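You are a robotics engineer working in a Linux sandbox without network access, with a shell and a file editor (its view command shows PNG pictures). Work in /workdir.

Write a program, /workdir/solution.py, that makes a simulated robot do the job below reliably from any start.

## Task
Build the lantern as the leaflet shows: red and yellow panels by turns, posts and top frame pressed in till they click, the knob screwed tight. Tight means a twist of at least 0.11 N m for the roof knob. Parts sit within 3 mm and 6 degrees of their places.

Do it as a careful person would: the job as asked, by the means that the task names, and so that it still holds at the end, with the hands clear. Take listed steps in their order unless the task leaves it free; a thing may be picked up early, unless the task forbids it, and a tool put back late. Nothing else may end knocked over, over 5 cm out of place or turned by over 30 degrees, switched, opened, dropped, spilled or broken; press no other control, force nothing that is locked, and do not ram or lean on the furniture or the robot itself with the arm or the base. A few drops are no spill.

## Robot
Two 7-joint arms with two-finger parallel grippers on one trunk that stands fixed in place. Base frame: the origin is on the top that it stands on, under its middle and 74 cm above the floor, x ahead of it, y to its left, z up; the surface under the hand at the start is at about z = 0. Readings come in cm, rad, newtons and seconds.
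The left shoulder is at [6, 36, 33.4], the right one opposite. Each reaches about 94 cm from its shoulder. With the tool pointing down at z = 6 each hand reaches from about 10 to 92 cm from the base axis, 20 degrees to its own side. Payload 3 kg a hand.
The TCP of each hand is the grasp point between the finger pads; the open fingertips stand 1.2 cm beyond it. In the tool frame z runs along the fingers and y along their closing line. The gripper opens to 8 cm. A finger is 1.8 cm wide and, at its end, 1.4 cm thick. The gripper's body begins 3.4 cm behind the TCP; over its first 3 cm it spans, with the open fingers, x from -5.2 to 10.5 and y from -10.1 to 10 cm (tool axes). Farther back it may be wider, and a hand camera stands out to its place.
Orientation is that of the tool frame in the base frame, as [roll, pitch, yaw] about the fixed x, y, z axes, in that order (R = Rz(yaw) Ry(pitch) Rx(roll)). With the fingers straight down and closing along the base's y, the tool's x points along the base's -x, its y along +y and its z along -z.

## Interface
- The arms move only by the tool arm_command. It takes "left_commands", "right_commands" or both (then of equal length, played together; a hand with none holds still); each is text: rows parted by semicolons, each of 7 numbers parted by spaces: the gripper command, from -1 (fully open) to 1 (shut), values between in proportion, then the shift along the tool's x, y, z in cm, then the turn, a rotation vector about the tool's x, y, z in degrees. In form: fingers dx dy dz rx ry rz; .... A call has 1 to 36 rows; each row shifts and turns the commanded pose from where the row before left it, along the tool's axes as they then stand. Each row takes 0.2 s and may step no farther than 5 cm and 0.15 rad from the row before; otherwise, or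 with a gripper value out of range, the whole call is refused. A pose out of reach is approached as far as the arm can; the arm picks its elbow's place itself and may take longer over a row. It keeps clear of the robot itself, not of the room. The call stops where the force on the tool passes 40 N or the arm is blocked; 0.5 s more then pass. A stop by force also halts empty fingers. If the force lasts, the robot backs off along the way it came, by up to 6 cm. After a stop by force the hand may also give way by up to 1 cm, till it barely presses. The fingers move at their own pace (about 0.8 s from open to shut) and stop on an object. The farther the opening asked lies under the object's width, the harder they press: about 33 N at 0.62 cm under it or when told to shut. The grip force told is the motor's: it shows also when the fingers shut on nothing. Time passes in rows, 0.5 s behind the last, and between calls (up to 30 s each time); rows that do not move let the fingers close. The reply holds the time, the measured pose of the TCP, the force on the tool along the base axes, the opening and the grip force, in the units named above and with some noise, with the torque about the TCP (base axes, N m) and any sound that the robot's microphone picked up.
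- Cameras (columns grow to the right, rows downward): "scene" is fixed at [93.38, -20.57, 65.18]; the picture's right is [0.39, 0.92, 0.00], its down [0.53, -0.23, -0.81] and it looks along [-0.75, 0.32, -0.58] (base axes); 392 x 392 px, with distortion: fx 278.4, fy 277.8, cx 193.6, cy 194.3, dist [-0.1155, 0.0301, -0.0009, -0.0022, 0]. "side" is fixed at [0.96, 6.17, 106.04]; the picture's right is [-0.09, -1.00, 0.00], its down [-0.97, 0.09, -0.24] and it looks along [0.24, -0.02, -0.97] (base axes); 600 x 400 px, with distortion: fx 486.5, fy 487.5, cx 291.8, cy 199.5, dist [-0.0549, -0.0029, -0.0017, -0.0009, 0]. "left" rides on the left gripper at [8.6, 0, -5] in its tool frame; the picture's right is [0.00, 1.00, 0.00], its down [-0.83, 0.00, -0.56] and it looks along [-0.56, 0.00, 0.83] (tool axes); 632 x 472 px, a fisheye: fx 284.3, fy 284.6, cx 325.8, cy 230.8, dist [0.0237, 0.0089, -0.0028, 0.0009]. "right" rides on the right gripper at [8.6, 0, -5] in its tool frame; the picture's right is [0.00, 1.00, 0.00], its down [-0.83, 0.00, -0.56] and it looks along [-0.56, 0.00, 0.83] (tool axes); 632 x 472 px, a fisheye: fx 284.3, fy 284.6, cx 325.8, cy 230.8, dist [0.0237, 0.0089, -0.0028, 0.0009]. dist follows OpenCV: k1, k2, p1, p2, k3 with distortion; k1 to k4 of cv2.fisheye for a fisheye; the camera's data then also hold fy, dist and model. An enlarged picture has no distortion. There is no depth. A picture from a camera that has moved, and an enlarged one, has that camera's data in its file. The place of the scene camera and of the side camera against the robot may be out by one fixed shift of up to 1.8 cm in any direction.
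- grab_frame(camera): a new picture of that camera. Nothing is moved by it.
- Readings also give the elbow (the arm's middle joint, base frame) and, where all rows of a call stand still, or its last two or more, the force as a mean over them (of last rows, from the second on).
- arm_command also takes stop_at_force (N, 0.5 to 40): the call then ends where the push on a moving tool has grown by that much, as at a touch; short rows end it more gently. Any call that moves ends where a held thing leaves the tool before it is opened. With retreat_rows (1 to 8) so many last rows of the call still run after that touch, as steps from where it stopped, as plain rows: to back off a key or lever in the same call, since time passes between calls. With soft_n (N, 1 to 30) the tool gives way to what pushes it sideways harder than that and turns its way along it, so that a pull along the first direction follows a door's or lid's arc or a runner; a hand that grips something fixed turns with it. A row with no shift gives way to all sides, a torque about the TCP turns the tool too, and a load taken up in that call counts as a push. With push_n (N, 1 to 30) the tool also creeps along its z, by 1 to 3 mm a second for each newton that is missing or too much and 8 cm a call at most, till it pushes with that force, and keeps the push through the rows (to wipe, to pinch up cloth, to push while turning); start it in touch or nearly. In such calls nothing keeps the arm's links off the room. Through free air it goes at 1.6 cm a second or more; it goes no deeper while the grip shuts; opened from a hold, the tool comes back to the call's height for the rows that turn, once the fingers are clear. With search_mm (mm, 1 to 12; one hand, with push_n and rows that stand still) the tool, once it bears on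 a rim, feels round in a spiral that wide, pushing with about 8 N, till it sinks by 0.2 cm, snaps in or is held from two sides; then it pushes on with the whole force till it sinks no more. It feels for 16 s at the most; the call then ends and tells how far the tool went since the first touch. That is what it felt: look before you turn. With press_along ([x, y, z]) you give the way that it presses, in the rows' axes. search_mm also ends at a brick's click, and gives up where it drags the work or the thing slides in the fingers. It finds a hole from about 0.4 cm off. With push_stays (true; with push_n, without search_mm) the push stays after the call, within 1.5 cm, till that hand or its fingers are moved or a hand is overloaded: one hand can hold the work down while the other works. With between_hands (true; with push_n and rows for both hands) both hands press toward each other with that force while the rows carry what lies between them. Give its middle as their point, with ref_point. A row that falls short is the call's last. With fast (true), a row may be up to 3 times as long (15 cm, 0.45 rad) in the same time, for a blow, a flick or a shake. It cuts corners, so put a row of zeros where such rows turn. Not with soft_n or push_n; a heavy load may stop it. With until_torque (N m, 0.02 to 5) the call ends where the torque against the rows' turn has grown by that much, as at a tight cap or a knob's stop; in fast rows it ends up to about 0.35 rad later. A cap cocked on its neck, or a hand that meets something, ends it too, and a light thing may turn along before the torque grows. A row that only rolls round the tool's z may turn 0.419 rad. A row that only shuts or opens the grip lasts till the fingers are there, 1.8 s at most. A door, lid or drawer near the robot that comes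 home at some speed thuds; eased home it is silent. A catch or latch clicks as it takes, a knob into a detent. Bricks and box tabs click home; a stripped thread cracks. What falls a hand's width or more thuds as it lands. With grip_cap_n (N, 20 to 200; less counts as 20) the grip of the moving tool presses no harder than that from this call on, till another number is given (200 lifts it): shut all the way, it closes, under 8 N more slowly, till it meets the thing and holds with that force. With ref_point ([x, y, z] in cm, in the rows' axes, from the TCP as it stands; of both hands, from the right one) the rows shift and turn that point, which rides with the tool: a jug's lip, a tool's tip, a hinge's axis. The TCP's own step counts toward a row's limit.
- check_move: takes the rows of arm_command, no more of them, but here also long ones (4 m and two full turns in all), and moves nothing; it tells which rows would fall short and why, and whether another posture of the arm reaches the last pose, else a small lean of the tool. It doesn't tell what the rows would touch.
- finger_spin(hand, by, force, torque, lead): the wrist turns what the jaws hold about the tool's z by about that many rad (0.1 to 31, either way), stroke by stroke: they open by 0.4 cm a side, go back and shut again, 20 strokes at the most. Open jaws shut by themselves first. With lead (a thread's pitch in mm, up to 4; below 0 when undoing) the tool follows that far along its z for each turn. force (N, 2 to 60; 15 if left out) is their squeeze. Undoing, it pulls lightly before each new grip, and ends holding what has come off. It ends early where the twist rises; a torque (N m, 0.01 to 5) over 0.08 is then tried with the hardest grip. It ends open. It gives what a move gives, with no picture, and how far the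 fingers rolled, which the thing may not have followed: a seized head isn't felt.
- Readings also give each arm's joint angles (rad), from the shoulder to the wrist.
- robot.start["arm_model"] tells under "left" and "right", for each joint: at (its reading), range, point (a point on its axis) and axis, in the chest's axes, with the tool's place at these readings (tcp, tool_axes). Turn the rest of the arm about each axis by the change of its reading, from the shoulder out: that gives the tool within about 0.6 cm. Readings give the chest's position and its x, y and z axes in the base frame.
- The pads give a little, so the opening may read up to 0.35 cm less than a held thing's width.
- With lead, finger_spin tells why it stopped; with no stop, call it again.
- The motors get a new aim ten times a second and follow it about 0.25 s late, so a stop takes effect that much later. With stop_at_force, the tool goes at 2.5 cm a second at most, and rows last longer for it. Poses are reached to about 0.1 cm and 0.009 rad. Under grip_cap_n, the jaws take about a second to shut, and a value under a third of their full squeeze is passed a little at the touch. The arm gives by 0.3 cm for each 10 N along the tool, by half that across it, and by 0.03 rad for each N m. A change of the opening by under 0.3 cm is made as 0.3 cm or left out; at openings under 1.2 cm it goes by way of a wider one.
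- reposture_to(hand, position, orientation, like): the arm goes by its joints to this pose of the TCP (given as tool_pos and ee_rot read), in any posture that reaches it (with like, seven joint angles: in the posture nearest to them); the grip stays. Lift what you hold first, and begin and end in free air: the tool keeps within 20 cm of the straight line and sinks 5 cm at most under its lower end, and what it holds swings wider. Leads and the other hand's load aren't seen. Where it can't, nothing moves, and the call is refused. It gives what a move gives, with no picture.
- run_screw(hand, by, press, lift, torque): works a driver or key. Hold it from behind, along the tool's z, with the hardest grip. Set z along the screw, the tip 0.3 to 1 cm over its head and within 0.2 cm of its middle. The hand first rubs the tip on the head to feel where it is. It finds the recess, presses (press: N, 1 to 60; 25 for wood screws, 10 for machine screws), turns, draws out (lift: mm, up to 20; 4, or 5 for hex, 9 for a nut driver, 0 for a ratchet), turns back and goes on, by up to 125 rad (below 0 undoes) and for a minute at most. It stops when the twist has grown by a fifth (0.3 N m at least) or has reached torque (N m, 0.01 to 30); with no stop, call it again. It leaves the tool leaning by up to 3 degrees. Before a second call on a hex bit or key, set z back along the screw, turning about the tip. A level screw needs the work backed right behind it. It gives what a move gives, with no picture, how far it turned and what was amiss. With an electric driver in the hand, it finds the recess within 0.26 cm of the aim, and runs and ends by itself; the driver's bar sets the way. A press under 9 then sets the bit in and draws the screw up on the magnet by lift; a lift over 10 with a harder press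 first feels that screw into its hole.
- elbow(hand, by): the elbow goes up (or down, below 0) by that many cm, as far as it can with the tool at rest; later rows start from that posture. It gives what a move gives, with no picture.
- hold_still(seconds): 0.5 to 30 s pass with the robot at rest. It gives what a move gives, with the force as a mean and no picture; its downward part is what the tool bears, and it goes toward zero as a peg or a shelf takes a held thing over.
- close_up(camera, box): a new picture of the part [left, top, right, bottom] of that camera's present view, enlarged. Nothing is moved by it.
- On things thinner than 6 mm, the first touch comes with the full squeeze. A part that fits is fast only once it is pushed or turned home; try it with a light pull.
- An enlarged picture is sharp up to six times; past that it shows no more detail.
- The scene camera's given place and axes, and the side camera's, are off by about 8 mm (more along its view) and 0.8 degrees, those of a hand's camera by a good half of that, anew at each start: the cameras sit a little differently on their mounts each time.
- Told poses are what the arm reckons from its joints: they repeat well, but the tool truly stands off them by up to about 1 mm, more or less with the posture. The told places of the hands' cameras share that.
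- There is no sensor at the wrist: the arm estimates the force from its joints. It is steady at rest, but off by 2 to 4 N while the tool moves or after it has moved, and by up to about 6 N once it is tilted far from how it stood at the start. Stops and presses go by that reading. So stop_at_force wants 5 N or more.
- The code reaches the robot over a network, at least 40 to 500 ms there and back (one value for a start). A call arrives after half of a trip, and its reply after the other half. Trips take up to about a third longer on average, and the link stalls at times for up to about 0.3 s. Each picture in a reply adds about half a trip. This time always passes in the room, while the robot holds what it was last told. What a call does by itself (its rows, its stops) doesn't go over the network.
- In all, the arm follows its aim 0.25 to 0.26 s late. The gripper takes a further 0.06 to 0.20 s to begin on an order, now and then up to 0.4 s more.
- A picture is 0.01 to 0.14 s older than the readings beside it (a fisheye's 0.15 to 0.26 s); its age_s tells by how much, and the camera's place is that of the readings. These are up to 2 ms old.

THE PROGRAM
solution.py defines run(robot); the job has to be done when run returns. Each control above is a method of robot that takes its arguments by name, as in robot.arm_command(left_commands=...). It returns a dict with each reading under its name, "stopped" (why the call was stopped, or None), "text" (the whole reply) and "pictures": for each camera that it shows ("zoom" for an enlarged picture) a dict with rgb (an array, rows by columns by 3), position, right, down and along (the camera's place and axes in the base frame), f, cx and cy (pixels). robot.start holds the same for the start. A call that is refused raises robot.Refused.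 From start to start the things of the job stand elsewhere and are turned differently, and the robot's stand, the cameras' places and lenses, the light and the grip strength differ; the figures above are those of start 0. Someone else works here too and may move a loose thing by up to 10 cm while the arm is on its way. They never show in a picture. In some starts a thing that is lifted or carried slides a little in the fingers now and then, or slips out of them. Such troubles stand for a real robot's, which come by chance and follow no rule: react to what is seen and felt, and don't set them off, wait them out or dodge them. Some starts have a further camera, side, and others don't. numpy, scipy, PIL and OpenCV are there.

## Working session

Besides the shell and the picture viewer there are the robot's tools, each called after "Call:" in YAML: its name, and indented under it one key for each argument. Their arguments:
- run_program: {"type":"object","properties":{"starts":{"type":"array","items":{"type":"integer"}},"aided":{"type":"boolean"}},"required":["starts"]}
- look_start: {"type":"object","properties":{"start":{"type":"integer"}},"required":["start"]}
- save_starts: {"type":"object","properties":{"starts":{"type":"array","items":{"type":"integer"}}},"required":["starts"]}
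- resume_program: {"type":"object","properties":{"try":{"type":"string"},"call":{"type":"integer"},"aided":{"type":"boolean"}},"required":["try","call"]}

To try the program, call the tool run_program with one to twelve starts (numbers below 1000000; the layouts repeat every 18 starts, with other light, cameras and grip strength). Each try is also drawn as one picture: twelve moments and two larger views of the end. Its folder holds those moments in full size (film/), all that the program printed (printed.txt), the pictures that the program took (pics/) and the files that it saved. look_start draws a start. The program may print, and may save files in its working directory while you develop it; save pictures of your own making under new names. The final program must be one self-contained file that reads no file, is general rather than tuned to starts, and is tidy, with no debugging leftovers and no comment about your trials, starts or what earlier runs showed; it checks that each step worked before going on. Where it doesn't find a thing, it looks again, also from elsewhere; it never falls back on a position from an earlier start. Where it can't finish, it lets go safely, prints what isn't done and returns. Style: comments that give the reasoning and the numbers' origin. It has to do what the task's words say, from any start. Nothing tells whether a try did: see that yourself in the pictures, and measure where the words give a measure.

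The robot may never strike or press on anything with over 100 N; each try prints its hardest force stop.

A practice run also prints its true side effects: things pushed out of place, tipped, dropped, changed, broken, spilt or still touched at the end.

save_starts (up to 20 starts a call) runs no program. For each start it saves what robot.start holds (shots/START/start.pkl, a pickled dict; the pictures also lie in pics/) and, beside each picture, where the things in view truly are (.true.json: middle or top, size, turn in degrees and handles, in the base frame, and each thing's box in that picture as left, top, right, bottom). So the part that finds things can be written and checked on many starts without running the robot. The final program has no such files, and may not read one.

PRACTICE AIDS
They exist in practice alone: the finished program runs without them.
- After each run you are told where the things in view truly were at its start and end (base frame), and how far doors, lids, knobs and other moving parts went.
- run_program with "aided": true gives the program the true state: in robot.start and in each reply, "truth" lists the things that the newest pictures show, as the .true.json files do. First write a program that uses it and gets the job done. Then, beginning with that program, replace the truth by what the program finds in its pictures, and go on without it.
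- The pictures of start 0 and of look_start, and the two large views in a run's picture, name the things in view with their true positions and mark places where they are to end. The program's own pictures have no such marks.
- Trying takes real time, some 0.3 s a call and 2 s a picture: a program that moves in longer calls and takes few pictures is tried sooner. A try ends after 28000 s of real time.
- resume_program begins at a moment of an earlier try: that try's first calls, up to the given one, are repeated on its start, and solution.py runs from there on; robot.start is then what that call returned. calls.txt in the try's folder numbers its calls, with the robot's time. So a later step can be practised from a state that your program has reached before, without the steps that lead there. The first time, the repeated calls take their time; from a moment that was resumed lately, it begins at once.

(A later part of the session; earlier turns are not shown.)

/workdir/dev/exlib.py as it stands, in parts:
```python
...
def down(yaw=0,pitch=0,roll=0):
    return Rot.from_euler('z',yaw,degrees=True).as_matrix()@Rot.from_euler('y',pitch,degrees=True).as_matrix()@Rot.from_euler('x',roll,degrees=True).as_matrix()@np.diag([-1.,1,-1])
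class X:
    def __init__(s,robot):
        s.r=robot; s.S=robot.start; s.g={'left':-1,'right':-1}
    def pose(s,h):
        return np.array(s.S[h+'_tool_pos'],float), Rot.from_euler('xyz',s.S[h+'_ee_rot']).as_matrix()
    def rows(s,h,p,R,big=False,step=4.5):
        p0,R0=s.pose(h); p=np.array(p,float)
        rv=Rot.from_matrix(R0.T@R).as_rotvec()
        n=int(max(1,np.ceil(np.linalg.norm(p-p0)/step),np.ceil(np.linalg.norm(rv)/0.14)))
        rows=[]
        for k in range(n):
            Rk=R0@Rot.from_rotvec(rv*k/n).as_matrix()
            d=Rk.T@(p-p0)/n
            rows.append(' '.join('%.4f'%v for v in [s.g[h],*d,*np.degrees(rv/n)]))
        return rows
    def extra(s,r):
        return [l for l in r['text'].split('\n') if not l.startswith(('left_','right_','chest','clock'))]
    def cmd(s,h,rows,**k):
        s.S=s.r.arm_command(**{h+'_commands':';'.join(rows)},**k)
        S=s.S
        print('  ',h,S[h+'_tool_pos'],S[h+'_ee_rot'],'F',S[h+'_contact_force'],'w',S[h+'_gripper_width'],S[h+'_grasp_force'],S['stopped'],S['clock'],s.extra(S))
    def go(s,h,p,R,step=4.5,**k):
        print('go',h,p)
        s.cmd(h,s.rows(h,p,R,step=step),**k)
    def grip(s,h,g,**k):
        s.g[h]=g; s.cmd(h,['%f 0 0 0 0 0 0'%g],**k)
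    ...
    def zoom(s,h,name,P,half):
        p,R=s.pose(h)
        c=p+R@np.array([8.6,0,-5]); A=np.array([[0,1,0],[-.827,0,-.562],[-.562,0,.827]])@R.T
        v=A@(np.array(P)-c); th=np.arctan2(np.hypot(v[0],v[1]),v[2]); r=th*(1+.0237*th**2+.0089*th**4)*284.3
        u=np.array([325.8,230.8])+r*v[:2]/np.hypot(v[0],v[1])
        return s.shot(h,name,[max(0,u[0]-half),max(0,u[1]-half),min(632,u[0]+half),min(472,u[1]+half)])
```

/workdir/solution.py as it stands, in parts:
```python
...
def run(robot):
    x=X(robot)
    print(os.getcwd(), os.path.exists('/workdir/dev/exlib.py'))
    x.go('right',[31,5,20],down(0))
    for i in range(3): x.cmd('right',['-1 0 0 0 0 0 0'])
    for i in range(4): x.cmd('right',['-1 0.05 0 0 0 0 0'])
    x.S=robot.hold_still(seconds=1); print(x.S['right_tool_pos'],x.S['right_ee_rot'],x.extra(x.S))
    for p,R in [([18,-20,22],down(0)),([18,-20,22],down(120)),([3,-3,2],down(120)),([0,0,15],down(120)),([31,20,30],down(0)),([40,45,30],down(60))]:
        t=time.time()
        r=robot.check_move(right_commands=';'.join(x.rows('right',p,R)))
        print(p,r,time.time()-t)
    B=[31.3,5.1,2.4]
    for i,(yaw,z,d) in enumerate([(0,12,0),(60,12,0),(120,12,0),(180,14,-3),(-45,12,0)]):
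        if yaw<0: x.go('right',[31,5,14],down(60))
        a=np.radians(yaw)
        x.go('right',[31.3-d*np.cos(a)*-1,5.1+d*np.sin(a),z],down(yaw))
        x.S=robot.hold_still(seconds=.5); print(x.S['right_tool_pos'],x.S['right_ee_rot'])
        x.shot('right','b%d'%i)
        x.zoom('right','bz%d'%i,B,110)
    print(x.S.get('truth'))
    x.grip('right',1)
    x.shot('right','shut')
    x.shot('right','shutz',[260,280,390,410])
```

Call:
run_program:
  starts: [0]
  aided: true

```text
start 0: the program ran to its end; ended at 39 s after 39 calls; force stops 0; side effects: none; picture: runs/003_start0/film.png
truly, at the start (base frame, cm): lantern base middle [31.3, 5.1, 1.2], turned -92.0 degrees; candle holder middle [0.1, 24.0, 1.4], turned 71.0 degrees; battery candle middle [10.7, 21.0, 3.5], turned 17.0 degrees; fish panel middle [19.4, 40.5, 6.1], turned -90.0 degrees; blossom panel middle [28.0, 40.5, 6.1], turned -90.0 degrees; fish panel middle [23.6, 40.5, 6.1], turned -90.0 degrees; blossom panel middle [32.2, 40.5, 6.1], turned -90.0 degrees; fish panel middle [36.4, 40.5, 6.1], turned -90.0 degrees; blossom panel middle [40.4, 40.5, 6.1], turned -90.0 degrees; lantern roof middle [31.5, -16.3, 2.9], turned -90.0 degrees; lantern post middle [17.6, -30.6, 6.7], turned -90.0 degrees; lantern post middle [21.8, -30.6, 6.7], turned -90.0 degrees; lantern post middle [26.0, -30.6, 6.7], turned -90.0 degrees; lantern post middle [30.2, -30.6, 6.7], turned -90.0 degrees; lantern post middle [34.4, -30.6, 6.7], turned -90.0 degrees; lantern post middle [38.6, -30.5, 6.7], turned -90.0 degrees
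truly, at the end (base frame, cm): lantern base middle [31.3, 5.1, 1.2], turned -92.0 degrees; candle holder middle [0.1, 24.0, 1.4], turned 71.0 degrees; battery candle middle [10.7, 21.0, 3.5], turned 17.0 degrees; fish panel middle [19.4, 40.5, 6.1], turned -90.0 degrees; blossom panel middle [28.0, 40.5, 6.1], turned -90.0 degrees; fish panel middle [23.6, 40.5, 6.1], turned -90.0 degrees; blossom panel middle [32.2, 40.5, 6.1], turned -90.0 degrees; fish panel middle [36.4, 40.5, 6.1], turned -90.0 degrees; blossom panel middle [40.4, 40.5, 6.1], turned -90.0 degrees; lantern roof middle [31.5, -16.3, 2.9], turned -90.0 degrees; lantern post middle [17.6, -30.6, 6.7], turned -90.0 degrees; lantern post middle [21.8, -30.6, 6.7], turned -90.0 degrees; lantern post middle [26.0, -30.6, 6.7], turned -90.0 degrees; lantern post middle [30.2, -30.6, 6.7], turned -90.0 degrees; lantern post middle [34.4, -30.6, 6.7], turned -90.0 degrees; lantern post middle [38.6, -30.5, 6.7], turned -90.0 degrees
5.1), 12]
   right [31.3, 5.15, 11.98] [-3.14, 0.0, 2.358] F [0.7, 0.4, -0.3] w 7.99 0.1 None 34.5 ["right joints allow a turn about the tool's z of: [0.175, -6.109]"]
[31.3, 5.16, 11.97] [-3.14, -0.002, 2.358]
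[{'name': 'lantern base', 'centre': [31.3, 5.1, 1.2], 'size': [17.0, 14.7, 2.4], 'yaw': -92.0, 'tilt': 0, 'foot_top_z': [0.0, 2.4]}, {'name': 'candle holder', 'centre': [0.1, 24.0, 1.4], 'size': [4.5, 4.5, 2.8], 'yaw': 71.0, 'tilt': 0, 'foot_top_z': [0.0, 2.8]}, {'name': 'battery candle', 'centre': [10.7, 21.0, 3.5], 'size': [3.6, 3.6, 7.0], 'yaw': 17.0, 'tilt': 0, 'foot_top_z': [0.0, 7.0]}, {'name': 'fish panel', 'centre': [19.4, 40.5, 6.1], 'size': [4.4, 0.3, 11.0], 'yaw': -90.0, 'tilt': 1, 'foot_top_z': [0.6, 11.6]}, {'name': 'blossom panel', 'centre': [28.0, 40.5, 6.1], 'size': [4.4, 0.3, 11.0], 'yaw': -90.0, 'tilt': 1, 'foot_top_z': [0.6, 11.6]}, {'name': 'fish panel', 'centre': [23.6, 40.5, 6.1], 'size': [4.4, 0.3, 11.0], 'yaw': -90.0, 'tilt': 1, 'foot_top_z': [0.6, 11.6]}, {'name': 'blossom panel', 'centre': [32.2, 40.5, 6.1], 'size': [4.4, 0.3, 11.0], 'yaw': -90.0, 'tilt': 1, 'foot_top_z': [0.6, 11.6]}, {'name': 'fish panel', 'centre': [36.4, 40.5, 6.1], 'size': [4.4, 0.3, 11.0], 'yaw': -90.0, 'tilt': 1, 'foot_top_z': [0.6, 11.6]}, {'name': 'blossom panel', 'centre': [40.4, 40.5, 6.1], 'size': [4.4, 0.3, 11.0], 'yaw': -90.0, 'tilt': 1, 'foot_top_z': [0.6, 11.6]}, {'name': 'lantern roof', 'centre': [31.5, -16.3, 2.9], 'size': [17.0, 17.0, 4.6], 'yaw': -90.0, 'tilt': 0, 'foot_top_z': [0.6, 5.2]}, {'name': 'lantern post', 'centre': [17.6, -30.6, 6.7], 'size': [1.2, 1.2, 12.1], 'yaw': -90.0, 'tilt': 0, 'foot_top_z': [0.6, 12.7]}, {'name': 'lantern post', 'centre': [21.8, -30.6, 6.7], 'size': [1.2, 1.2, 12.1], 'yaw': -90.0, 'tilt': 0, 'foot_top_z': [0.6, 12.7]}, {'name': 'lantern post', 'centre': [26.0, -30.6, 6.7], 'size': [1.2, 1.2, 12.1], 'yaw': -90.0, 'tilt': 0, 'foot_top_z': [0.6, 12.7]}, {'name': 'lantern post', 'centre': [30.2, -30.6, 6.7], 'size': [1.2, 1.2, 12.1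], 'yaw': -90.0, 'tilt': 0, 'foot_top_z': [0.6, 12.7]}, {'name': 'lantern post', 'centre': [34.4, -30.6, 6.7], 'size': [1.2, 1.2, 12.1], 'yaw': -90.0, 'tilt': 0, 'foot_top_z': [0.6, 12.7]}, {'name': 'lantern post', 'centre': [38.6, -30.5, 6.7], 'size': [1.2, 1.2, 12.1], 'yaw': -90.0, 'tilt': 0, 'foot_top_z': [0.6, 12.7]}]
   right [31.3, 5.16, 11.98] [-3.14, -0.002, 2.358] F [0.6, 0.2, -0.2] w 0.0 26.3 None 38.2 ["right joints allow a turn about the tool's z of: [0.175, -6.109]"]
```

```bash
cd /workdir; d=$(ls -d runs/*|tail -1); echo $d; cut -c1-900 $d/printed.txt
```

```text
runs/003_start0
/workdir/runs/003_start0 True
go right [31, 5, 20]
   right [30.93, 4.9, 19.96] [3.141, 0.002, 3.141] F [1.3, 0.3, 0.1] w 7.99 0.1 None 1.8 ["right joints allow a turn about the tool's z of: [1.047, -4.538]"]
   right [30.98, 4.89, 19.96] [3.141, 0.0, 3.141] F [1.5, 0.0, 0.0] w 7.99 0.0 None 2.7 ["right joints allow a turn about the tool's z of: [1.047, -4.538]"]
   right [30.97, 4.9, 19.97] [3.141, 0.0, 3.141] F [1.4, -0.1, 0.1] w 7.99 0.1 None 3.5 ["right joints allow a turn about the tool's z of: [1.047, -4.538]"]
   right [30.98, 4.9, 19.97] [3.141, 0.0, 3.141] F [1.5, 0.4, 0.2] w 7.99 0.1 None 4.4 ["right joints allow a turn about the tool's z of: [1.047, -4.538]"]
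   right [30.88, 4.94, 19.96] [3.141, 0.0, 3.141] F [1.1, 0.3, 0.3] w 7.99 0.2 None 5.2 ["right joints allow a turn about the tool's z of: [1.047, -4.538]"]
   right [30.88, 4.93, 19.96] [3.141, 0.0, 3.141] F [1.1, 0.3, 0.4] w 7.99 0.0 None 6.1 ["right joints allow a turn about the tool's z of: [1.047, -4.538]"]
   right [30.81, 4.99, 19.99] [3.141, 0.0, 3.141] F [1.1, 0.2, 0.1] w 7.99 0.1 None 7.0 ["right joints allow a turn about the tool's z of: [1.047, -4.538]"]
   right [30.81, 4.99, 19.99] [3.141, 0.0, 3.141] F [1.2, 0.6, 0.1] w 7.99 0.0 None 7.8 ["right joints allow a turn about the tool's z of: [1.047, -4.538]"]
[30.81, 4.99, 19.99] [3.141, 0.0, 3.141] []
[18, -20, 22] {'stopped': None, 'text': 'right hand would fall short: row 7 (row 7: joint 2, 4 at its end (1 is at the shoulder); short by 3.7 cm and 0.0 rad; no clear posture reaches the last pose from here; it does with the tool turned by [-0.262, 0.0, 0.0] rad about the base axes)', 'right hand would fall short': 'row 7 (row 7: joint 2, 4 at its end (1 is at the shoulder); short by 3.7 cm and 0.0 rad; no clear posture reaches the last pose from here; it does with the tool turned by [-0.262, 0.0, 0.0] rad about the base axes)', 'truth': [{'name': 'lantern base', 'centre': [31.3, 5.1, 1.2], 'size': [17.0, 14.7, 2.4], 'yaw': -92.0, 'tilt': 0, 'foot_top_z': [0.0, 2.4]}, {'name': 'candle holder', 'centre': [0.1, 24.0, 1.4], 'size': [4.5, 4.5, 2.8], 'yaw': 71.0, 'tilt': 0, 'foot_top_z': [0.0, 2.8]}, {'name': 'battery candle', 'centre': [10.7, 21.0, 3.5], 'size': [3.6, 3.6, 7.0], 'yaw': 17.0
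[18, -20, 22] {'stopped': None, 'text': "right hand would fall short: row 13, 14, 15 (row 13: the arm would meet the robot's body; short by 0.9 cm and 0.07 rad; no clear posture reaches the last pose from here; it does with the tool turned by [-0.227, -0.14, 0.0] rad about the base axes)", 'right hand would fall short': "row 13, 14, 15 (row 13: the arm would meet the robot's body; short by 0.9 cm and 0.07 rad; no clear posture reaches the last pose from here; it does with the tool turned by [-0.227, -0.14, 0.0] rad about the base axes)", 'truth': [{'name': 'lantern base', 'centre': [31.3, 5.1, 1.2], 'size': [17.0, 14.7, 2.4], 'yaw': -92.0, 'tilt': 0, 'foot_top_z': [0.0, 2.4]}, {'name': 'candle holder', 'centre': [0.1, 24.0, 1.4], 'size': [4.5, 4.5, 2.8], 'yaw': 71.0, 'tilt': 0, 'foot_top_z': [0.0, 2.8]}, {'name': 'battery candle', 'centre': [10.7, 21.0, 3.5], 'size': [3.6, 3.6, 7.0], 'ya
[3, -3, 2] {'stopped': None, 'text': "right hand would fall short: row 11, 12, 13, 14, 15 (row 11: the arm would meet the robot's body; short by 1.4 cm and 0.087 rad; no clear posture reaches the last pose from here)", 'right hand would fall short': "row 11, 12, 13, 14, 15 (row 11: the arm would meet the robot's body; short by 1.4 cm and 0.087 rad; no clear posture reaches the last pose from here)", 'truth': [{'name': 'lantern base', 'centre': [31.3, 5.1, 1.2], 'size': [17.0, 14.7, 2.4], 'yaw': -92.0, 'tilt': 0, 'foot_top_z': [0.0, 2.4]}, {'name': 'candle holder', 'centre': [0.1, 24.0, 1.4], 'size': [4.5, 4.5, 2.8], 'yaw': 71.0, 'tilt': 0, 'foot_top_z': [0.0, 2.8]}, {'name': 'battery candle', 'centre': [10.7, 21.0, 3.5], 'size': [3.6, 3.6, 7.0], 'yaw': 17.0, 'tilt': 0, 'foot_top_z': [0.0, 7.0]}, {'name': 'fish panel', 'centre': [19.4, 40.5, 6.1], 'size': [4.4, 0.3, 11.0], 'yaw': -90.0, '
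[0, 0, 15] {'stopped': None, 'text': "right hand would fall short: row 11, 12, 13, 14, 15 (row 11: the arm would meet the robot's body; short by 1.2 cm and 0.087 rad; no clear posture reaches the last pose from here)", 'right hand would fall short': "row 11, 12, 13, 14, 15 (row 11: the arm would meet the robot's body; short by 1.2 cm and 0.087 rad; no clear posture reaches the last pose from here)", 'truth': [{'name': 'lantern base', 'centre': [31.3, 5.1, 1.2], 'size': [17.0, 14.7, 2.4], 'yaw': -92.0, 'tilt': 0, 'foot_top_z': [0.0, 2.4]}, {'name': 'candle holder', 'centre': [0.1, 24.0, 1.4], 'size': [4.5, 4.5, 2.8], 'yaw': 71.0, 'tilt': 0, 'foot_top_z': [0.0, 2.8]}, {'name': 'battery candle', 'centre': [10.7, 21.0, 3.5], 'size': [3.6, 3.6, 7.0], 'yaw': 17.0, 'tilt': 0, 'foot_top_z': [0.0, 7.0]}, {'name': 'fish panel', 'centre': [19.4, 40.5, 6.1], 'size': [4.4, 0.3, 11.0], 'yaw': -90.0, '
[31, 20, 30] {'stopped': None, 'text': 'every row is in reach', 'every row is in reach': '', 'truth': [{'name': 'lantern base', 'centre': [31.3, 5.1, 1.2], 'size': [17.0, 14.7, 2.4], 'yaw': -92.0, 'tilt': 0, 'foot_top_z': [0.0, 2.4]}, {'name': 'candle holder', 'centre': [0.1, 24.0, 1.4], 'size': [4.5, 4.5, 2.8], 'yaw': 71.0, 'tilt': 0, 'foot_top_z': [0.0, 2.8]}, {'name': 'battery candle', 'centre': [10.7, 21.0, 3.5], 'size': [3.6, 3.6, 7.0], 'yaw': 17.0, 'tilt': 0, 'foot_top_z': [0.0, 7.0]}, {'name': 'fish panel', 'centre': [19.4, 40.5, 6.1], 'size': [4.4, 0.3, 11.0], 'yaw': -90.0, 'tilt': 1, 'foot_top_z': [0.6, 11.6]}, {'name': 'blossom panel', 'centre': [28.0, 40.5, 6.1], 'size': [4.4, 0.3, 11.0], 'yaw': -90.0, 'tilt': 1, 'foot_top_z': [0.6, 11.6]}, {'name': 'fish panel', 'centre': [23.6, 40.5, 6.1], 'size': [4.4, 0.3, 11.0], 'yaw': -90.0, 'tilt': 1, 'foot_top_z': [0.6, 11.6]}, {'name'
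[40, 45, 30] {'stopped': None, 'text': 'right hand would fall short: row 7, 8, 9, 10 (row 7: the arm would meet the other arm; short by 2.3 cm and 0.052 rad; no clear posture reaches the last pose from here)', 'right hand would fall short': 'row 7, 8, 9, 10 (row 7: the arm would meet the other arm; short by 2.3 cm and 0.052 rad; no clear posture reaches the last pose from here)', 'truth': [{'name': 'lantern base', 'centre': [31.3, 5.1, 1.2], 'size': [17.0, 14.7, 2.4], 'yaw': -92.0, 'tilt': 0, 'foot_top_z': [0.0, 2.4]}, {'name': 'candle holder', 'centre': [0.1, 24.0, 1.4], 'size': [4.5, 4.5, 2.8], 'yaw': 71.0, 'tilt': 0, 'foot_top_z': [0.0, 2.8]}, {'name': 'battery candle', 'centre': [10.7, 21.0, 3.5], 'size': [3.6, 3.6, 7.0], 'yaw': 17.0, 'tilt': 0, 'foot_top_z': [0.0, 7.0]}, {'name': 'fish panel', 'centre': [19.4, 40.5, 6.1], 'size': [4.4, 0.3, 11.0], 'yaw': -90.0, 'tilt': 1, 'foot_top_
go right [np.float64(31.3), np.float64(5.1), 12]
   right [31.29, 5.04, 11.97] [3.141, 0.0, -3.14] F [0.8, 0.8, 0.2] w 7.99 0.0 None 11.5 ["right joints allow a turn about the tool's z of: [1.047, -5.411]"]
[31.29, 5.02, 11.97] [3.141, 0.0, 3.141]
go right [np.float64(31.3), np.float64(5.1), 12]
   right [31.24, 5.16, 11.97] [3.141, 0.0, -2.086] F [0.5, -0.8, -1.8] w 7.99 0.0 None 16.1 ["right joints allow a turn about the tool's z of: [2.094, -4.363]"]
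[31.25, 5.15, 11.98] [3.141, 0.0, -2.091]
go right [np.float64(31.3), np.float64(5.1), 12]
   right [31.34, 5.07, 11.97] [-3.14, -0.002, -1.047] F [1.9, -0.2, 1.0] w 7.99 0.1 None 20.6 ["right joints allow a turn about the tool's z of: [3.142, -3.316]"]
[31.34, 5.07, 11.96] [-3.14, -0.001, -1.053]
go right [np.float64(34.3), np.float64(5.1), 14]
   right [34.29, 5.13, 13.97] [-3.14, 0.0, 0.005] F [0.6, -0.1, 1.2] w 7.99 0.1 None 25.1 ["right joints allow a turn about the tool's z of: [4.189, -2.094]"]
[34.32, 5.11, 13.97] [-3.14, 0.0, 0.003]
go right [31, 5, 14]
   right [31.0, 4.95, 13.92] [-3.14, -0.001, -2.094] F [-0.5, 0.5, -1.0] w 7.99 0.0 None 31.1 ["right joints allow a turn about the tool's z of: [2.094, -4.363]"]
go right [np.float64(31.3), np.float64(5.1), 12]
   right [31.3, 5.15, 11.98] [-3.14, 0.0, 2.358] F [0.7, 0.4, -0.3] w 7.99 0.1 None 34.5 ["right joints allow a turn about the tool's z of: [0.175, -6.109]"]
[31.3, 5.16, 11.97] [-3.14, -0.002, 2.358]
[{'name': 'lantern base', 'centre': [31.3, 5.1, 1.2], 'size': [17.0, 14.7, 2.4], 'yaw': -92.0, 'tilt': 0, 'foot_top_z': [0.0, 2.4]}, {'name': 'candle holder', 'centre': [0.1, 24.0, 1.4], 'size': [4.5, 4.5, 2.8], 'yaw': 71.0, 'tilt': 0, 'foot_top_z': [0.0, 2.8]}, {'name': 'battery candle', 'centre': [10.7, 21.0, 3.5], 'size': [3.6, 3.6, 7.0], 'yaw': 17.0, 'tilt': 0, 'foot_top_z': [0.0, 7.0]}, {'name': 'fish panel', 'centre': [19.4, 40.5, 6.1], 'size': [4.4, 0.3, 11.0], 'yaw': -90.0, 'tilt': 1, 'foot_top_z': [0.6, 11.6]}, {'name': 'blossom panel', 'centre': [28.0, 40.5, 6.1], 'size': [4.4, 0.3, 11.0], 'yaw': -90.0, 'tilt': 1, 'foot_top_z': [0.6, 11.6]}, {'name': 'fish panel', 'centre': [23.6, 40.5, 6.1], 'size': [4.4, 0.3, 11.0], 'yaw': -90.0, 'tilt': 1, 'foot_top_z': [0.6, 11.6]}, {'name': 'blossom panel', 'centre':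 [32.2, 40.5, 6.1], 'size': [4.4, 0.3, 11.0], 'yaw': -90.0, 'tilt': 1, 'fo
   right [31.3, 5.16, 11.98] [-3.14, -0.002, 2.358] F [0.6, 0.2, -0.2] w 0.0 26.3 None 38.2 ["right joints allow a turn about the tool's z of: [0.175, -6.109]"]
```

```bash
cd /workdir; cat > dev/mont.py <<'E'
import sys
from PIL import Image
def mont(files,out='/workdir/view/a.png',cols=3,scale=1):
    ims=[Image.open(f).convert('RGB') for f in files]
    if scale!=1: ims=[i.resize((int(i.width*scale),int(i.height*scale)),Image.LANCZOS) for i in ims]
    w=max(i.width for i in ims)
    rows=[ims[k:k+cols] for k in range(0,len(ims),cols)]
    hs=[max(i.height for i in r) for r in rows]
    W=Image.new('RGB',(w*min(cols,len(ims)),sum(hs)))
    y=0
    for r,h in zip(rows,hs):
        for k,i in enumerate(r): W.paste(i,(k*w,y))
        y+=h
    W.save(out)
if __name__=='__main__':
    mont(sys.argv[3:],cols=int(sys.argv[1]),scale=float(sys.argv[2]))
E
cd runs/003_start0; python3 ../../dev/mont.py 3 1 bz0.png bz2.png bz3.png b0.png shut.png shutz.png
```

```text
(no output)
```

View /workdir/view/a.png

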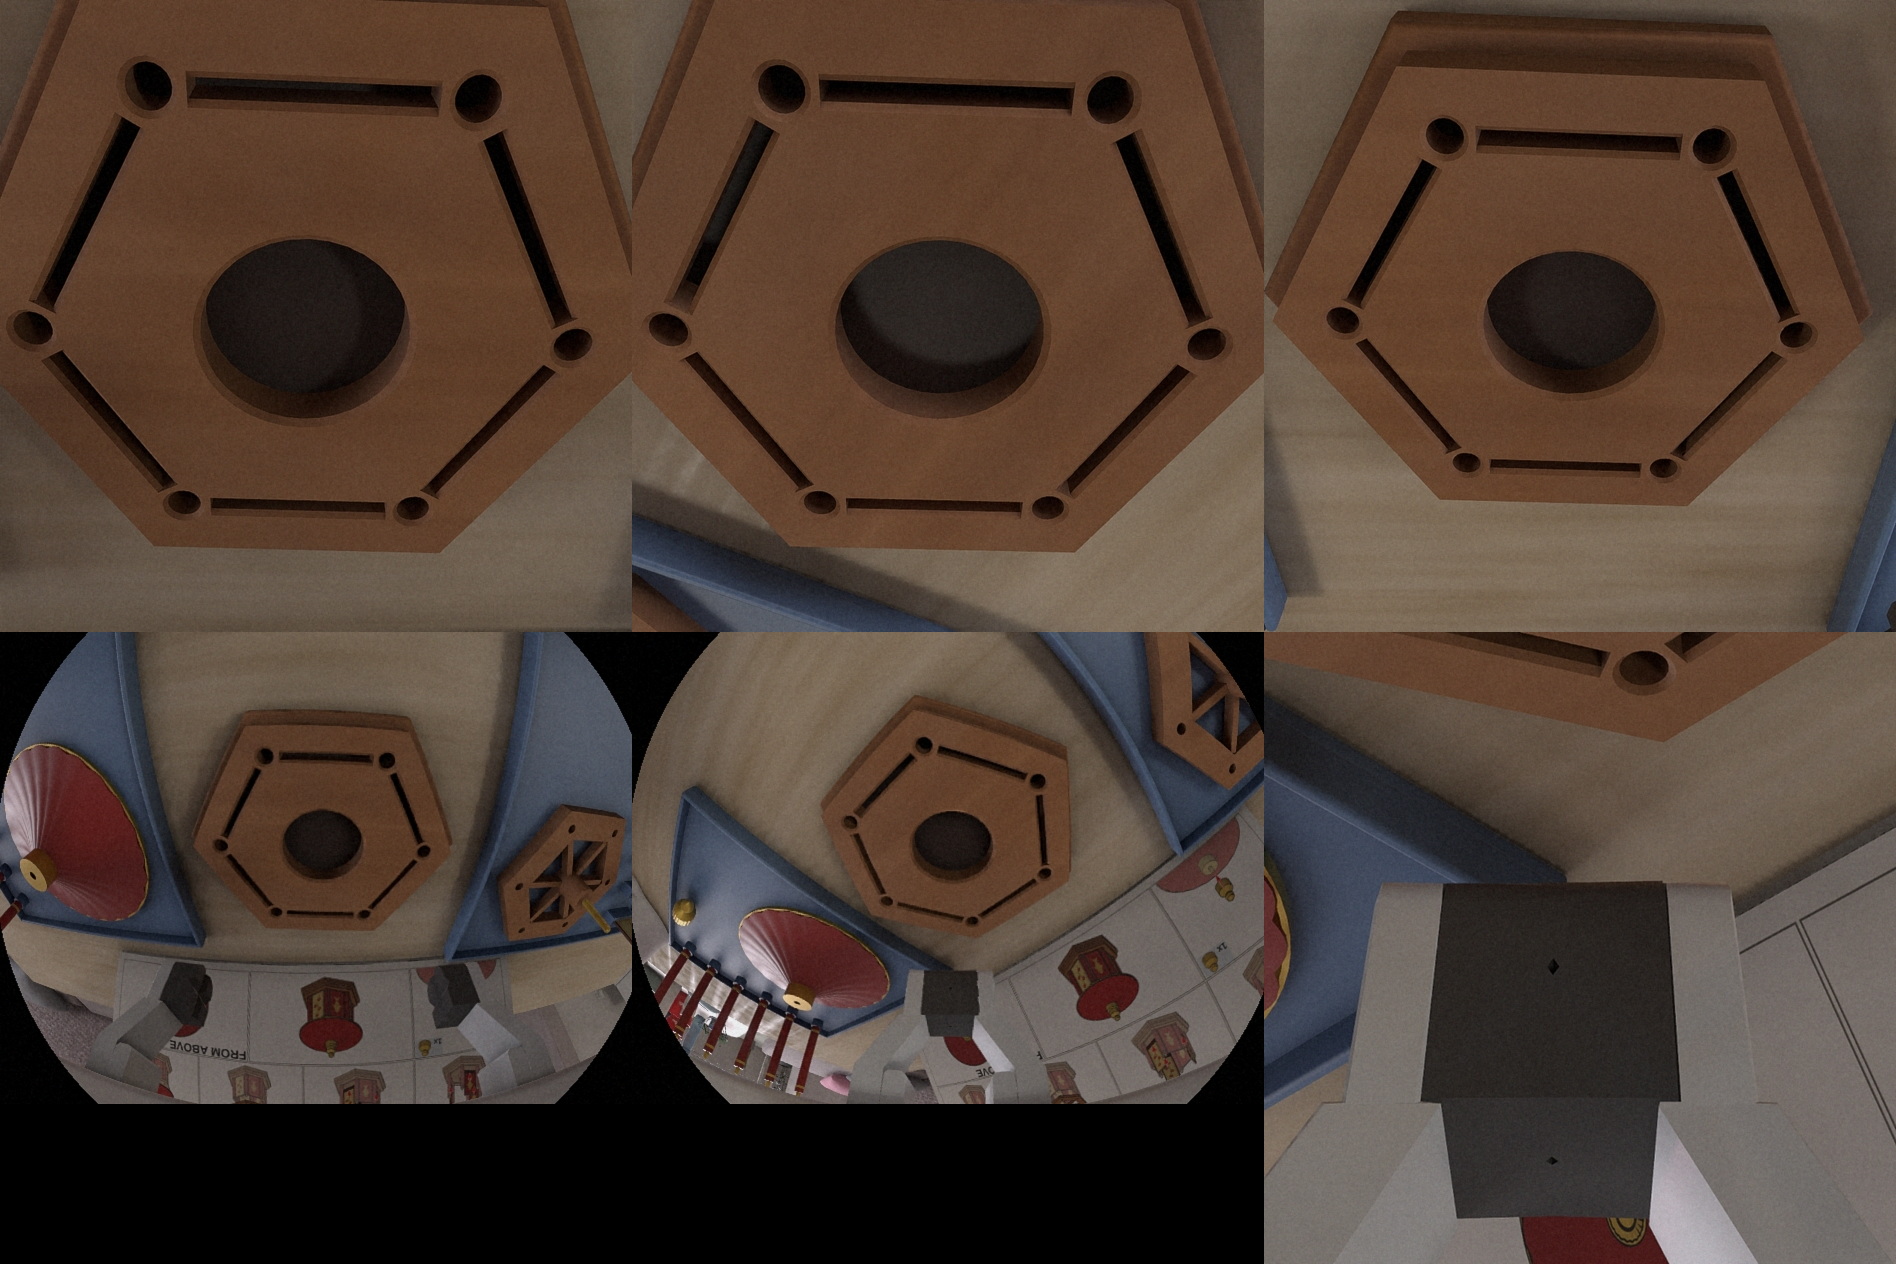

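```bash
cd /workdir; cat > dev/geo.py <<'E'
import numpy as np, cv2, pickle
from scipy.spatial.transform import Rotation as Rot
from scipy.optimize import least_squares
from scipy import ndimage as ndi
class Cam:
    def __init__(s,p,mount=np.zeros(6)):
        s.p=p; s.rgb=p['rgb']; s.f=p['f']; s.fy=p.get('fy',p['f']); s.cx=p['cx']; s.cy=p['cy']
        s.dist=p.get('dist'); s.model=p.get('model')
        A=np.array([p['right'],p['down'],p['along']],float).T
        U,_,V=np.linalg.svd(A); s.A0=U@V; s.c0=np.array(p['position'],float)
        s.set(mount)
    def set(s,m):
        s.c=s.c0+s.A0@m[:3]; s.A=s.A0@Rot.from_rotvec(m[3:6]).as_matrix(); return s
    def proj(s,P):
        v=(np.asarray(P,float)-s.c)@s.A
        if s.model=='fisheye':
            r=np.hypot(v[...,0],v[...,1])+1e-12; t=np.arctan2(r,v[...,2]); k=s.dist; t2=t*t
            d=t*(1+t2*(k[0]+t2*(k[1]+t2*(k[2]+t2*k[3]))))/r
        else: d=1/v[...,2]
        return np.stack([s.cx+s.f*v[...,0]*d,s.cy+s.fy*v[...,1]*d],-1)
    def ray(s,uv):
        uv=np.asarray(uv,float); x=(uv[...,0]-s.cx)/s.f; y=(uv[...,1]-s.cy)/s.fy
        if s.model=='fisheye':
            r=np.hypot(x,y)+1e-12; t=r.copy(); k=s.dist
            for _ in range(8):
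                t2=t*t; t=r/(1+t2*(k[0]+t2*(k[1]+t2*(k[2]+t2*k[3]))))
            v=np.stack([np.sin(t)*x/r,np.sin(t)*y/r,np.cos(t)],-1)
        else:
            v=np.stack([x,y,np.ones_like(x)],-1); v/=np.linalg.norm(v,axis=-1,keepdims=True)
        return v@s.A.T
    def onz(s,uv,z):
        d=s.ray(uv); return s.c+d*((z-s.c[2])/d[...,2])[...,None]
    def plane(s,o,ex,ey,xs,ys):
        P=np.array(o,float)+xs[None,:,None]*np.array(ex,float)+ys[:,None,None]*np.array(ey,float)
        u=s.proj(P).astype(np.float32)
        return cv2.remap(s.rgb,u[...,0],u[...,1],cv2.INTER_CUBIC)
def load(f,m=np.zeros(6)):
    d=pickle.load(open(f,'rb')); c=Cam(d['pic'],m); c.S=d['S']; c.hand=d['hand']
    c.tp=np.array(c.S[c.hand+'_tool_pos']); c.tR=Rot.from_euler('xyz',c.S[c.hand+'_ee_rot']).as_matrix()
    return c
def grid(img,xs,ys,step=1,gain=1.6):
    img=np.clip(img.astype(float)*gain,0,255).astype(np.uint8).copy()
    ov=img.copy()
    for x in np.arange(np.ceil(min(xs)/step)*step,max(xs),step):
        i=int(round((x-xs[0])/(xs[1]-xs[0]))); cv2.line(ov,(i,0),(i,len(ys)),(0,255,0),1); cv2.putText(img,'%g'%round(x,2),(i+2,12),0,.4,(255,255,255),1);cv2.putText(ov,'%g'%round(x,2),(i+2,12),0,.4,(255,255,255),1)
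    for y in np.arange(np.ceil(min(ys)/step)*step,max(ys),step):
        i=int(round((y-ys[0])/(ys[1]-ys[0]))); cv2.line(ov,(0,i),(len(xs),i),(0,255,0),1); cv2.putText(img,'%g'%round(y,2),(2,i-2),0,.4,(255,255,255),1);cv2.putText(ov,'%g'%round(y,2),(2,i-2),0,.4,(255,255,255),1)
    return cv2.addWeighted(img,.7,ov,.3,0)
def save(img,f='/workdir/view/a.png'): cv2.imwrite(f,img[...,::-1])
E
cat > dev/m1.py <<'E'
import sys; sys.path.insert(0,'/workdir/dev')
from geo import *
cams=[load(f'/workdir/runs/003_start0/bz{i}.pkl') for i in range(5)]
# base edge model
def model(q):
    Rh,Rt,rh,sl,sw=q
    P=[];N=[];K=[]
    for k in range(6):
        a=k*np.pi/3; e=np.array([np.cos(a),np.sin(a)]); m=np.array([np.cos(a+np.pi/6),np.sin(a+np.pi/6)]); t=np.array([-m[1],m[0]])
        for b in np.linspace(0,2*np.pi,16,endpoint=False):
            n=np.array([np.cos(b),np.sin(b)]); P.append([*(Rh*e+rh*n),-.12]); N.append([*n,0]); K.append(0)
        for s in np.linspace(-.8,.8,9):
            for sg in (-1,1):
                P.append([*(m*(Rh*.866025+sg*sw)+t*s*sl),-.12]); N.append([*(sg*m),0]); K.append(1)
    return np.array(P),np.array(N),np.array(K)
xs=np.arange(-9,9,.02)
a=np.radians(-92); ex=[np.cos(a),np.sin(a),0]; ey=[-np.sin(a),np.cos(a),0]
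save(np.hstack([grid(cams[i].plane([31.3,5.1,2.4],ex,ey,xs,-xs),xs,-xs) for i in (0,3)]))
E
python3 dev/m1.py
```

```text
(no output)
```

View /workdir/view/a.png

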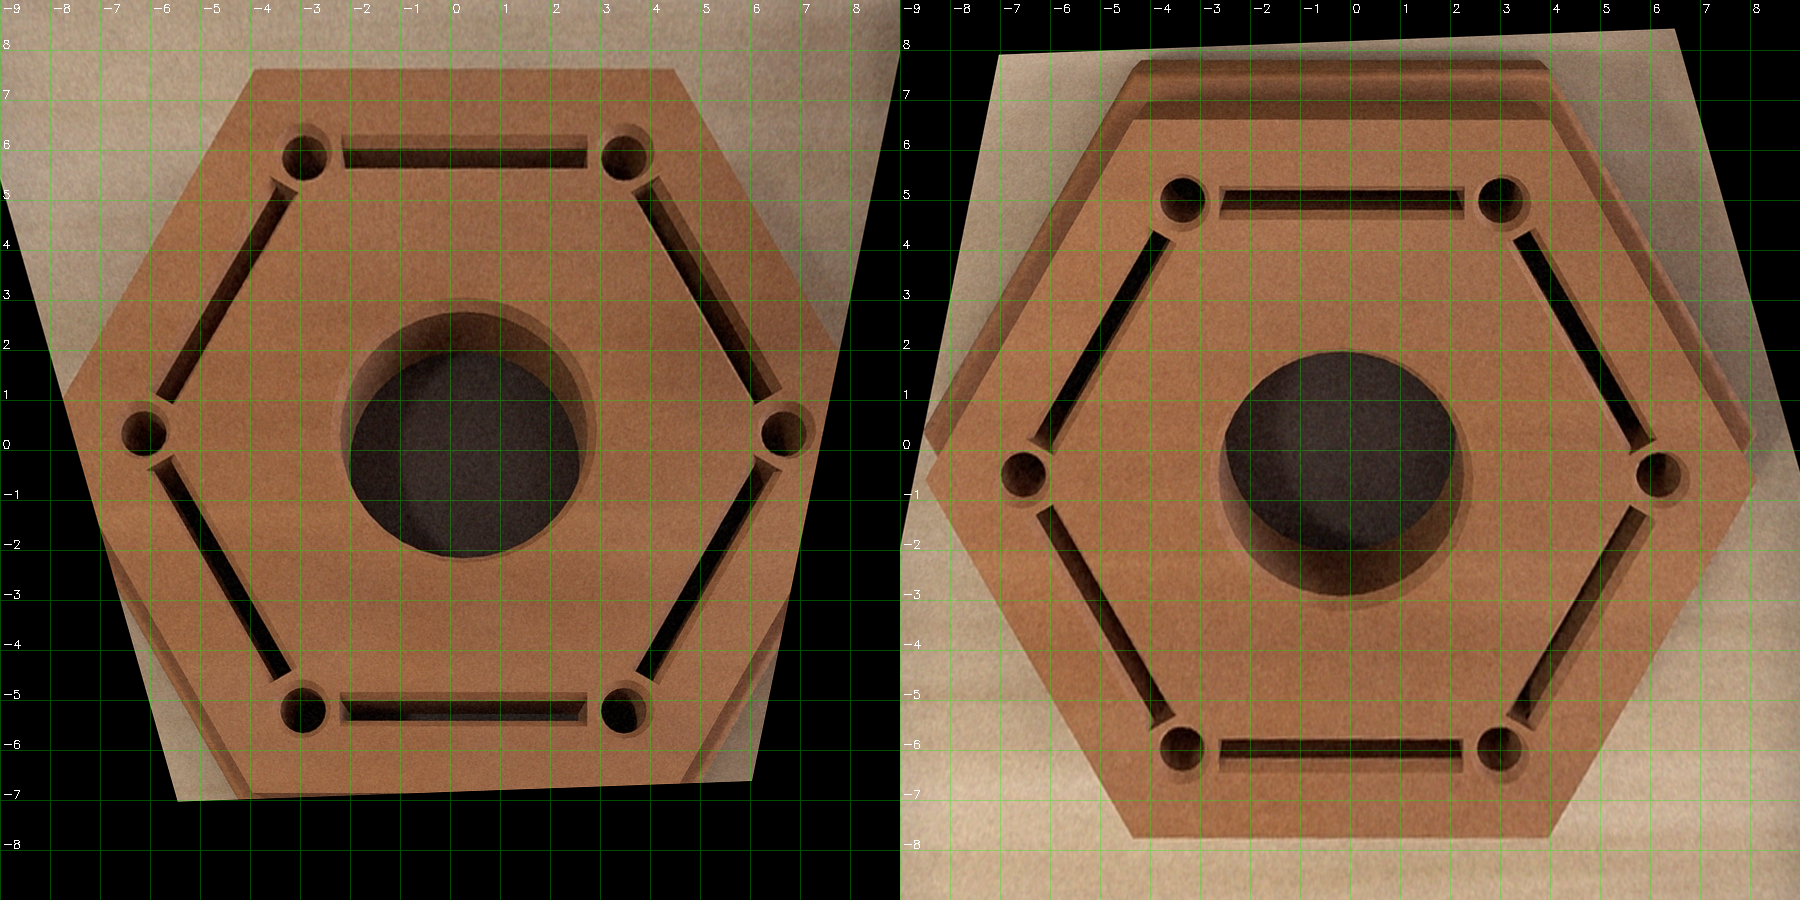

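```bash
cd /workdir; cat > dev/m2.py <<'E'
import sys; sys.path.insert(0,'/workdir/dev')
from geo import *
K={0:(408,229),1:(434,221),2:(450,248),3:(246,296),4:(421,193),5:(425,205),6:(421,199),7:(358,201),9:(402,222),11:(161,281),12:(382,246),13:(483,249),14:(404,233),16:(285,228),17:(185,338)}
F={0:(194,169),1:(245,295),2:(203,210),4:(199,193),6:(178,197),9:(188,188),11:(316,194),12:(195,192),16:(252,325),17:(210,230)}
for i,u in K.items():
    s=pickle.load(open(f'/workdir/shots/{i}/start.pkl','rb'))
    c=Cam(s['pictures']['side'])
    print(i,'knob',c.onz(np.array(u),1.5).round(1), 'frame',c.onz(np.array(F[i]),1.5).round(1) if i in F else None)
E
python3 dev/m2.py
```

```text
0 knob [ 17.7 -20.8   1.5] frame [35.7 25.   1.5]
1 knob [ 20.4 -19.6   1.5] frame [43.6 21.3  1.5]
2 knob [ 18.4 -26.3   1.5] frame [37.7 20.6  1.5]
3 knob [ 22.7 -26.2   1.5] frame None
4 knob [ 21.  -36.5   1.5] frame [44.  10.4  1.5]
5 knob [ 18.7 -35.2   1.5] frame None
6 knob [ 22.2 -25.2   1.5] frame [40.6 22.4  1.5]
7 knob [ 12.9 -24.6   1.5] frame None
9 knob [ 17.4 -19.8   1.5] frame [34.  26.6  1.5]
11 knob [15.2 -9.4  1.5] frame [43.7 25.3  1.5]
12 knob [ 14.8 -12.7   1.5] frame [36.9 22.2  1.5]
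13 knob [ 14.8 -19.1   1.5] frame None
14 knob [  6.3 -20.3   1.5] frame None
16 knob [ 24.7 -23.9   1.5] frame [40.5 23.3  1.5]
17 knob [ 18.4 -30.7   1.5] frame [35.  10.9  1.5]
```

```bash
cd /workdir; python3 - <<'E'
s=open('dev/exlib.py').read()
s=s.replace("s.g={'left':-1,'right':-1}","s.g={'left':-1,'right':-1}; s.aim={h:s.pose(h) for h in s.g}")
s=s.replace("p0,R0=s.pose(h); p=np.array(p,float)","p0,R0=s.aim[h]; p=np.array(p,float)")
s=s.replace("""        print('go',h,p)
        s.cmd(h,s.rows(h,p,R,step=step),**k)
""","""        print('go',h,np.round(p,2).tolist(),end='')
        rows=s.rows(h,p,R,step=step)
        for i in range(0,len(rows),36): s.cmd(h,rows[i:i+36],**k)
        s.aim[h]=(np.array(p,float),R)
        q,Q=s.pose(h)
        if s.S['stopped'] or np.linalg.norm(q-p)>.5 or Rot.from_matrix(Q.T@R).magnitude()>.03: s.aim[h]=(q,Q); print('   resync')
""")
s=s.replace("'chest','clock'","'chest','clock','right joints allow','left joints allow'")
s=s.replace("print('  ',h,S","print('  ',S")
s+='''
    def view(s,h,P,dist,yaw,pitch):
        """camera at dist from P, looking at it; pitch = tool pitch"""
        R=down(yaw,pitch); al=R@np.array([-.45,0,.893])
        s.go(h,np.array(P)-al*dist-R@np.array([8.6,0,-5]),R)
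    def snap(s,h,name,P,half):
        s.S=s.r.hold_still(seconds=.5); s.zoom(h,name,P,half)
'''
open('dev/exlib.py','w').write(s)
E
cat dev/exlib.py > solution.py; cat >> solution.py <<'E'
def run(robot):
    x=X(robot)
    B=np.array([39,0,2.4])
    x.go('left',[42,42,30],down(0))
    x.go('right',[45,-8,28],down(20))
    for h,sg in (('right',1),('left',-1)):
        for i,(yaw,pitch,d) in enumerate([(0,0,19),(60,25,19),(120,0,19),(180,-10,22),(90,-25,21),(0,0,26)]):
            x.view(h,B,d,sg*yaw,pitch)
            x.snap(h,h[0]+'cal%d'%i,B,135*19/d)
        if h=='right':
            H=[25.4,-2.7,1.4]
            x.view(h,H,19,60,0); x.snap(h,'holder0',H,55)
            x.view(h,H,19,60,-30); x.snap(h,'holder1',H,55)
            K=[24.7,-23.9,1.5]
            x.go(h,[30,-12,20],down(90))
            x.go(h,[28,-17,14],down(100)); x.snap(h,'knob0',K,60)
            x.go(h,[32,-20,14],down(170)); x.snap(h,'knob1',K,60)
            Rf=[42,-21.1,4.5]
            x.go(h,[40,-21,20],down(60))
            x.view(h,Rf,17,0,0); x.snap(h,'roof0',Rf,55); x.snap(h,'roof1',Rf,150)
            x.view(h,Rf,17,-40,-30); x.snap(h,'roof2',Rf,55); x.snap(h,'roof3',Rf,150)
            x.go(h,[45,-25,24],down(-45))
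            P=np.array([48.8,-35.5,0])
            x.go(h,[48.8,-35.5,17],down(-90)); x.snap(h,'post0',P+[0,0,7],130); x.snap(h,'post1',P+[0,0,12],55); x.snap(h,'post2',P+[0,0,1],50)
            x.go(h,[48.8,-35.5,25],down(-90))
        else:
            F=[40.5,23.3,2]
            x.view(h,F,19,0,0); x.snap(h,'frame0',F,130);x.snap(h,'frame1',F,55)
            x.view(h,F,19,30,-25); x.snap(h,'frame2',F,130);x.snap(h,'frame3',F,55)
            x.go(h,[44,30,24],down(45))
            P=np.array([47.7,35.8,0])
            x.go(h,[47.7,35.8,17],down(90)); x.snap(h,'panel0',P+[0,0,7],130); x.snap(h,'panel1',P+[0,0,11.6],70); x.snap(h,'panel2',P+[0,0,1],50)
            x.go(h,[40,30,24],down(-20))
            C=[14.7,24.1,4]
            x.go(h,[30,15,18],down(-90));x.go(h,[26,14,16],down(-180)); x.snap(h,'candle0',C,60)
            x.go(h,[38,20,24],down(-90));x.go(h,[47.7,35.8,24],down(0));x.go(h,[47.7,35.8,24],down(90))
E
```

```text
(no output)
```

Call:
run_program:
  starts: [16]

```text
start 16: the program ran to its end; ended at 131 s after 97 calls; force stops 0; side effects: none; picture: runs/004_start16/film.png
truly, at the start (base frame, cm): lantern base middle [39.0, 0.0, 1.2], turned -90.0 degrees; candle holder middle [25.4, -2.7, 1.4], turned -48.0 degrees; battery candle middle [14.7, 24.1, 3.5], turned 100.0 degrees; fish panel middle [26.7, 35.2, 6.1], turned -88.0 degrees; blossom panel middle [35.3, 35.5, 6.1], turned -88.0 degrees; fish panel middle [30.9, 35.3, 6.1], turned -88.0 degrees; blossom panel middle [39.5, 35.6, 6.1], turned -88.0 degrees; fish panel middle [43.7, 35.7, 6.1], turned -88.0 degrees; blossom panel middle [47.7, 35.8, 6.1], turned -88.0 degrees; lantern roof middle [42.0, -21.1, 2.9], turned -91.0 degrees; lantern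 post middle [27.8, -35.2, 6.7], turned -91.0 degrees; lantern post middle [32.0, -35.2, 6.7], turned -91.0 degrees; lantern post middle [36.2, -35.3, 6.7], turned -91.0 degrees; lantern post middle [40.4, -35.4, 6.7], turned -91.0 degrees; lantern post middle [44.6, -35.5, 6.7], turned -91.0 degrees; lantern post middle [48.8, -35.5, 6.7], turned -91.0 degrees
truly, at the end (base frame, cm): lantern base middle [39.0, 0.0, 1.2], turned -90.0 degrees; candle holder middle [25.4, -2.7, 1.4], turned -48.0 degrees; battery candle middle [14.7, 24.1, 3.5], turned 100.0 degrees; fish panel middle [26.7, 35.2, 6.1], turned -88.0 degrees; blossom panel middle [35.3, 35.5, 6.1], turned -88.0 degrees; fish panel middle [30.9, 35.3, 6.1], turned -88.0 degrees; blossom panel middle [39.5, 35.6, 6.1], turned -88.0 degrees; fish panel middle [43.7, 35.7, 6.1], turned -88.0 degrees; blossom panel middle [47.7, 35.8, 6.1], turned -88.0 degrees; lantern roof middle [42.0, -21.1, 2.9], turned -91.0 degrees; lantern post middle [27.8, -35.2, 6.7], turned -91.0 degrees; lantern post middle [32.0, -35.2, 6.7], turned -91.0 degrees; lantern post middle [36.2, -35.3, 6.7], turned -91.0 degrees; lantern post middle [40.4, -35.4, 6.7], turned -91.0 degrees; lantern post middle [44.6, -35.5, 6.7], turned -91.0 degrees; lantern post middle [48.8, -35.5, 6.7], turned -91.0 degrees
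0.8, 0.8] w 8.0 0.1 None 49.9 []
go right [38.73, -18.36, 13.79]   [38.8, -18.44, 13.8] [3.14, 0.524, 2.44] F [0.8, -1.5, -0.7] w 8.0 0.1 None 55.1 []
go right [45, -25, 24]   [45.07, -25.1, 24.04] [-3.138, -0.002, 2.358] F [0.5, 1.3, -0.5] w 8.0 0.0 None 59.9 []
go right [48.8, -35.5, 17.0]   [48.85, -35.56, 16.94] [-3.14, -0.005, 1.569] F [2.2, 2.7, -0.9] w 8.0 0.0 None 61.7 []
go right [48.8, -35.5, 25.0]   [48.83, -35.53, 25.0] [3.136, -0.002, 1.569] F [2.5, 1.6, -2.0] w 8.0 0.1 None 67.6 []
go left [39.05, 0.0, 14.37]   [39.1, -0.04, 14.42] [3.138, 0.002, -3.14] F [-0.1, 0.9, -0.1] w 8.0 0.1 None 70.2 []
go left [41.55, -4.42, 13.22]   [41.64, -4.38, 13.23] [-3.138, -0.442, 2.089] F [-0.6, 0.2, 2.0] w 8.0 0.1 None 74.2 []
go left [38.98, -0.04, 14.37]   [39.04, 0.03, 14.39] [3.139, -0.004, 1.047] F [0.3, -0.8, 0.0] w 8.0 0.1 None 78.2 []
go left [42.82, 0.0, 16.6]   [42.91, 0.1, 16.6] [3.138, 0.173, -0.002] F [-0.9, -0.4, -0.6] w 8.0 0.1 None 82.1 []
go left [39.0, 6.58, 14.51]   [39.09, 6.65, 14.52] [-3.138, 0.435, 1.574] F [0.1, -1.1, -0.9] w 8.0 0.0 None 86.7 []
go left [35.9, 0.0, 20.62]   [35.95, 0.04, 20.68] [-3.142, 0.005, -3.14] F [0.6, 1.8, -0.1] w 8.0 0.0 None 91.4 []
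go left [40.55, 23.3, 13.97]   [40.66, 23.43, 13.93] [-3.136, 0.0, 3.136] F [0.9, 0.7, 1.3] w 8.0 0.1 None 94.8 []
go left [36.16, 20.79, 12.87]   [36.61, 21.05, 12.96] [3.135, 0.409, -2.66] F [1.4, 1.9, 1.3] w 8.0 0.0 None 99.8 ['left hand out of reach, approached as far as the arm can: row 5 (row 5: joint 7 at its end (1 is at the shoulder); short by 0.4 cm and 0.052 rad)']
   resync
go left [44, 30, 24]   [44.06, 30.03, 23.91] [3.141, -0.011, -2.361] F [-1.4, 0.1, 1.0] w 8.0 0.0 None 104.4 []
go left [47.7, 35.8, 17.0]   [47.77, 35.81, 16.9] [3.134, -0.003, -1.567] F [1.0, 1.8, 2.7] w 8.0 0.0 None 106.2 []
go left [40, 30, 24]   [40.07, 29.97, 23.91] [3.141, -0.004, 2.785] F [-0.4, 0.3, -0.1] w 8.0 0.1 None 114.5 []
go left [30, 15, 18]   [30.0, 15.04, 18.02] [-3.133, 0.004, 1.569] F [0.4, -1.0, 2.0] w 8.0 0.0 None 117.1 []
go left [26, 14, 16]   [25.98, 14.0, 15.98] [-3.14, 0.009, -0.007] F [1.5, 1.8, -0.1] w 8.0 0.1 None 120.1 []
go left [38, 20, 24]   [38.13, 19.97, 23.93] [-3.136, -0.004, 1.571] F [-1.1, 0.1, 0.8] w 8.0 0.0 None 124.8 []
go left [47.7, 35.8, 24.0]   [47.81, 35.84, 23.83] [-3.134, -0.007, -3.142] F [0.1, -0.9, -0.8] w 8.0 0.1 None 127.9 []
go left [47.7, 35.8, 24.0]   [47.81, 35.82, 23.8] [3.138, -0.003, -1.565] F [0.2, 1.6, -1.1] w 8.0 0.0 None 130.9 []
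```

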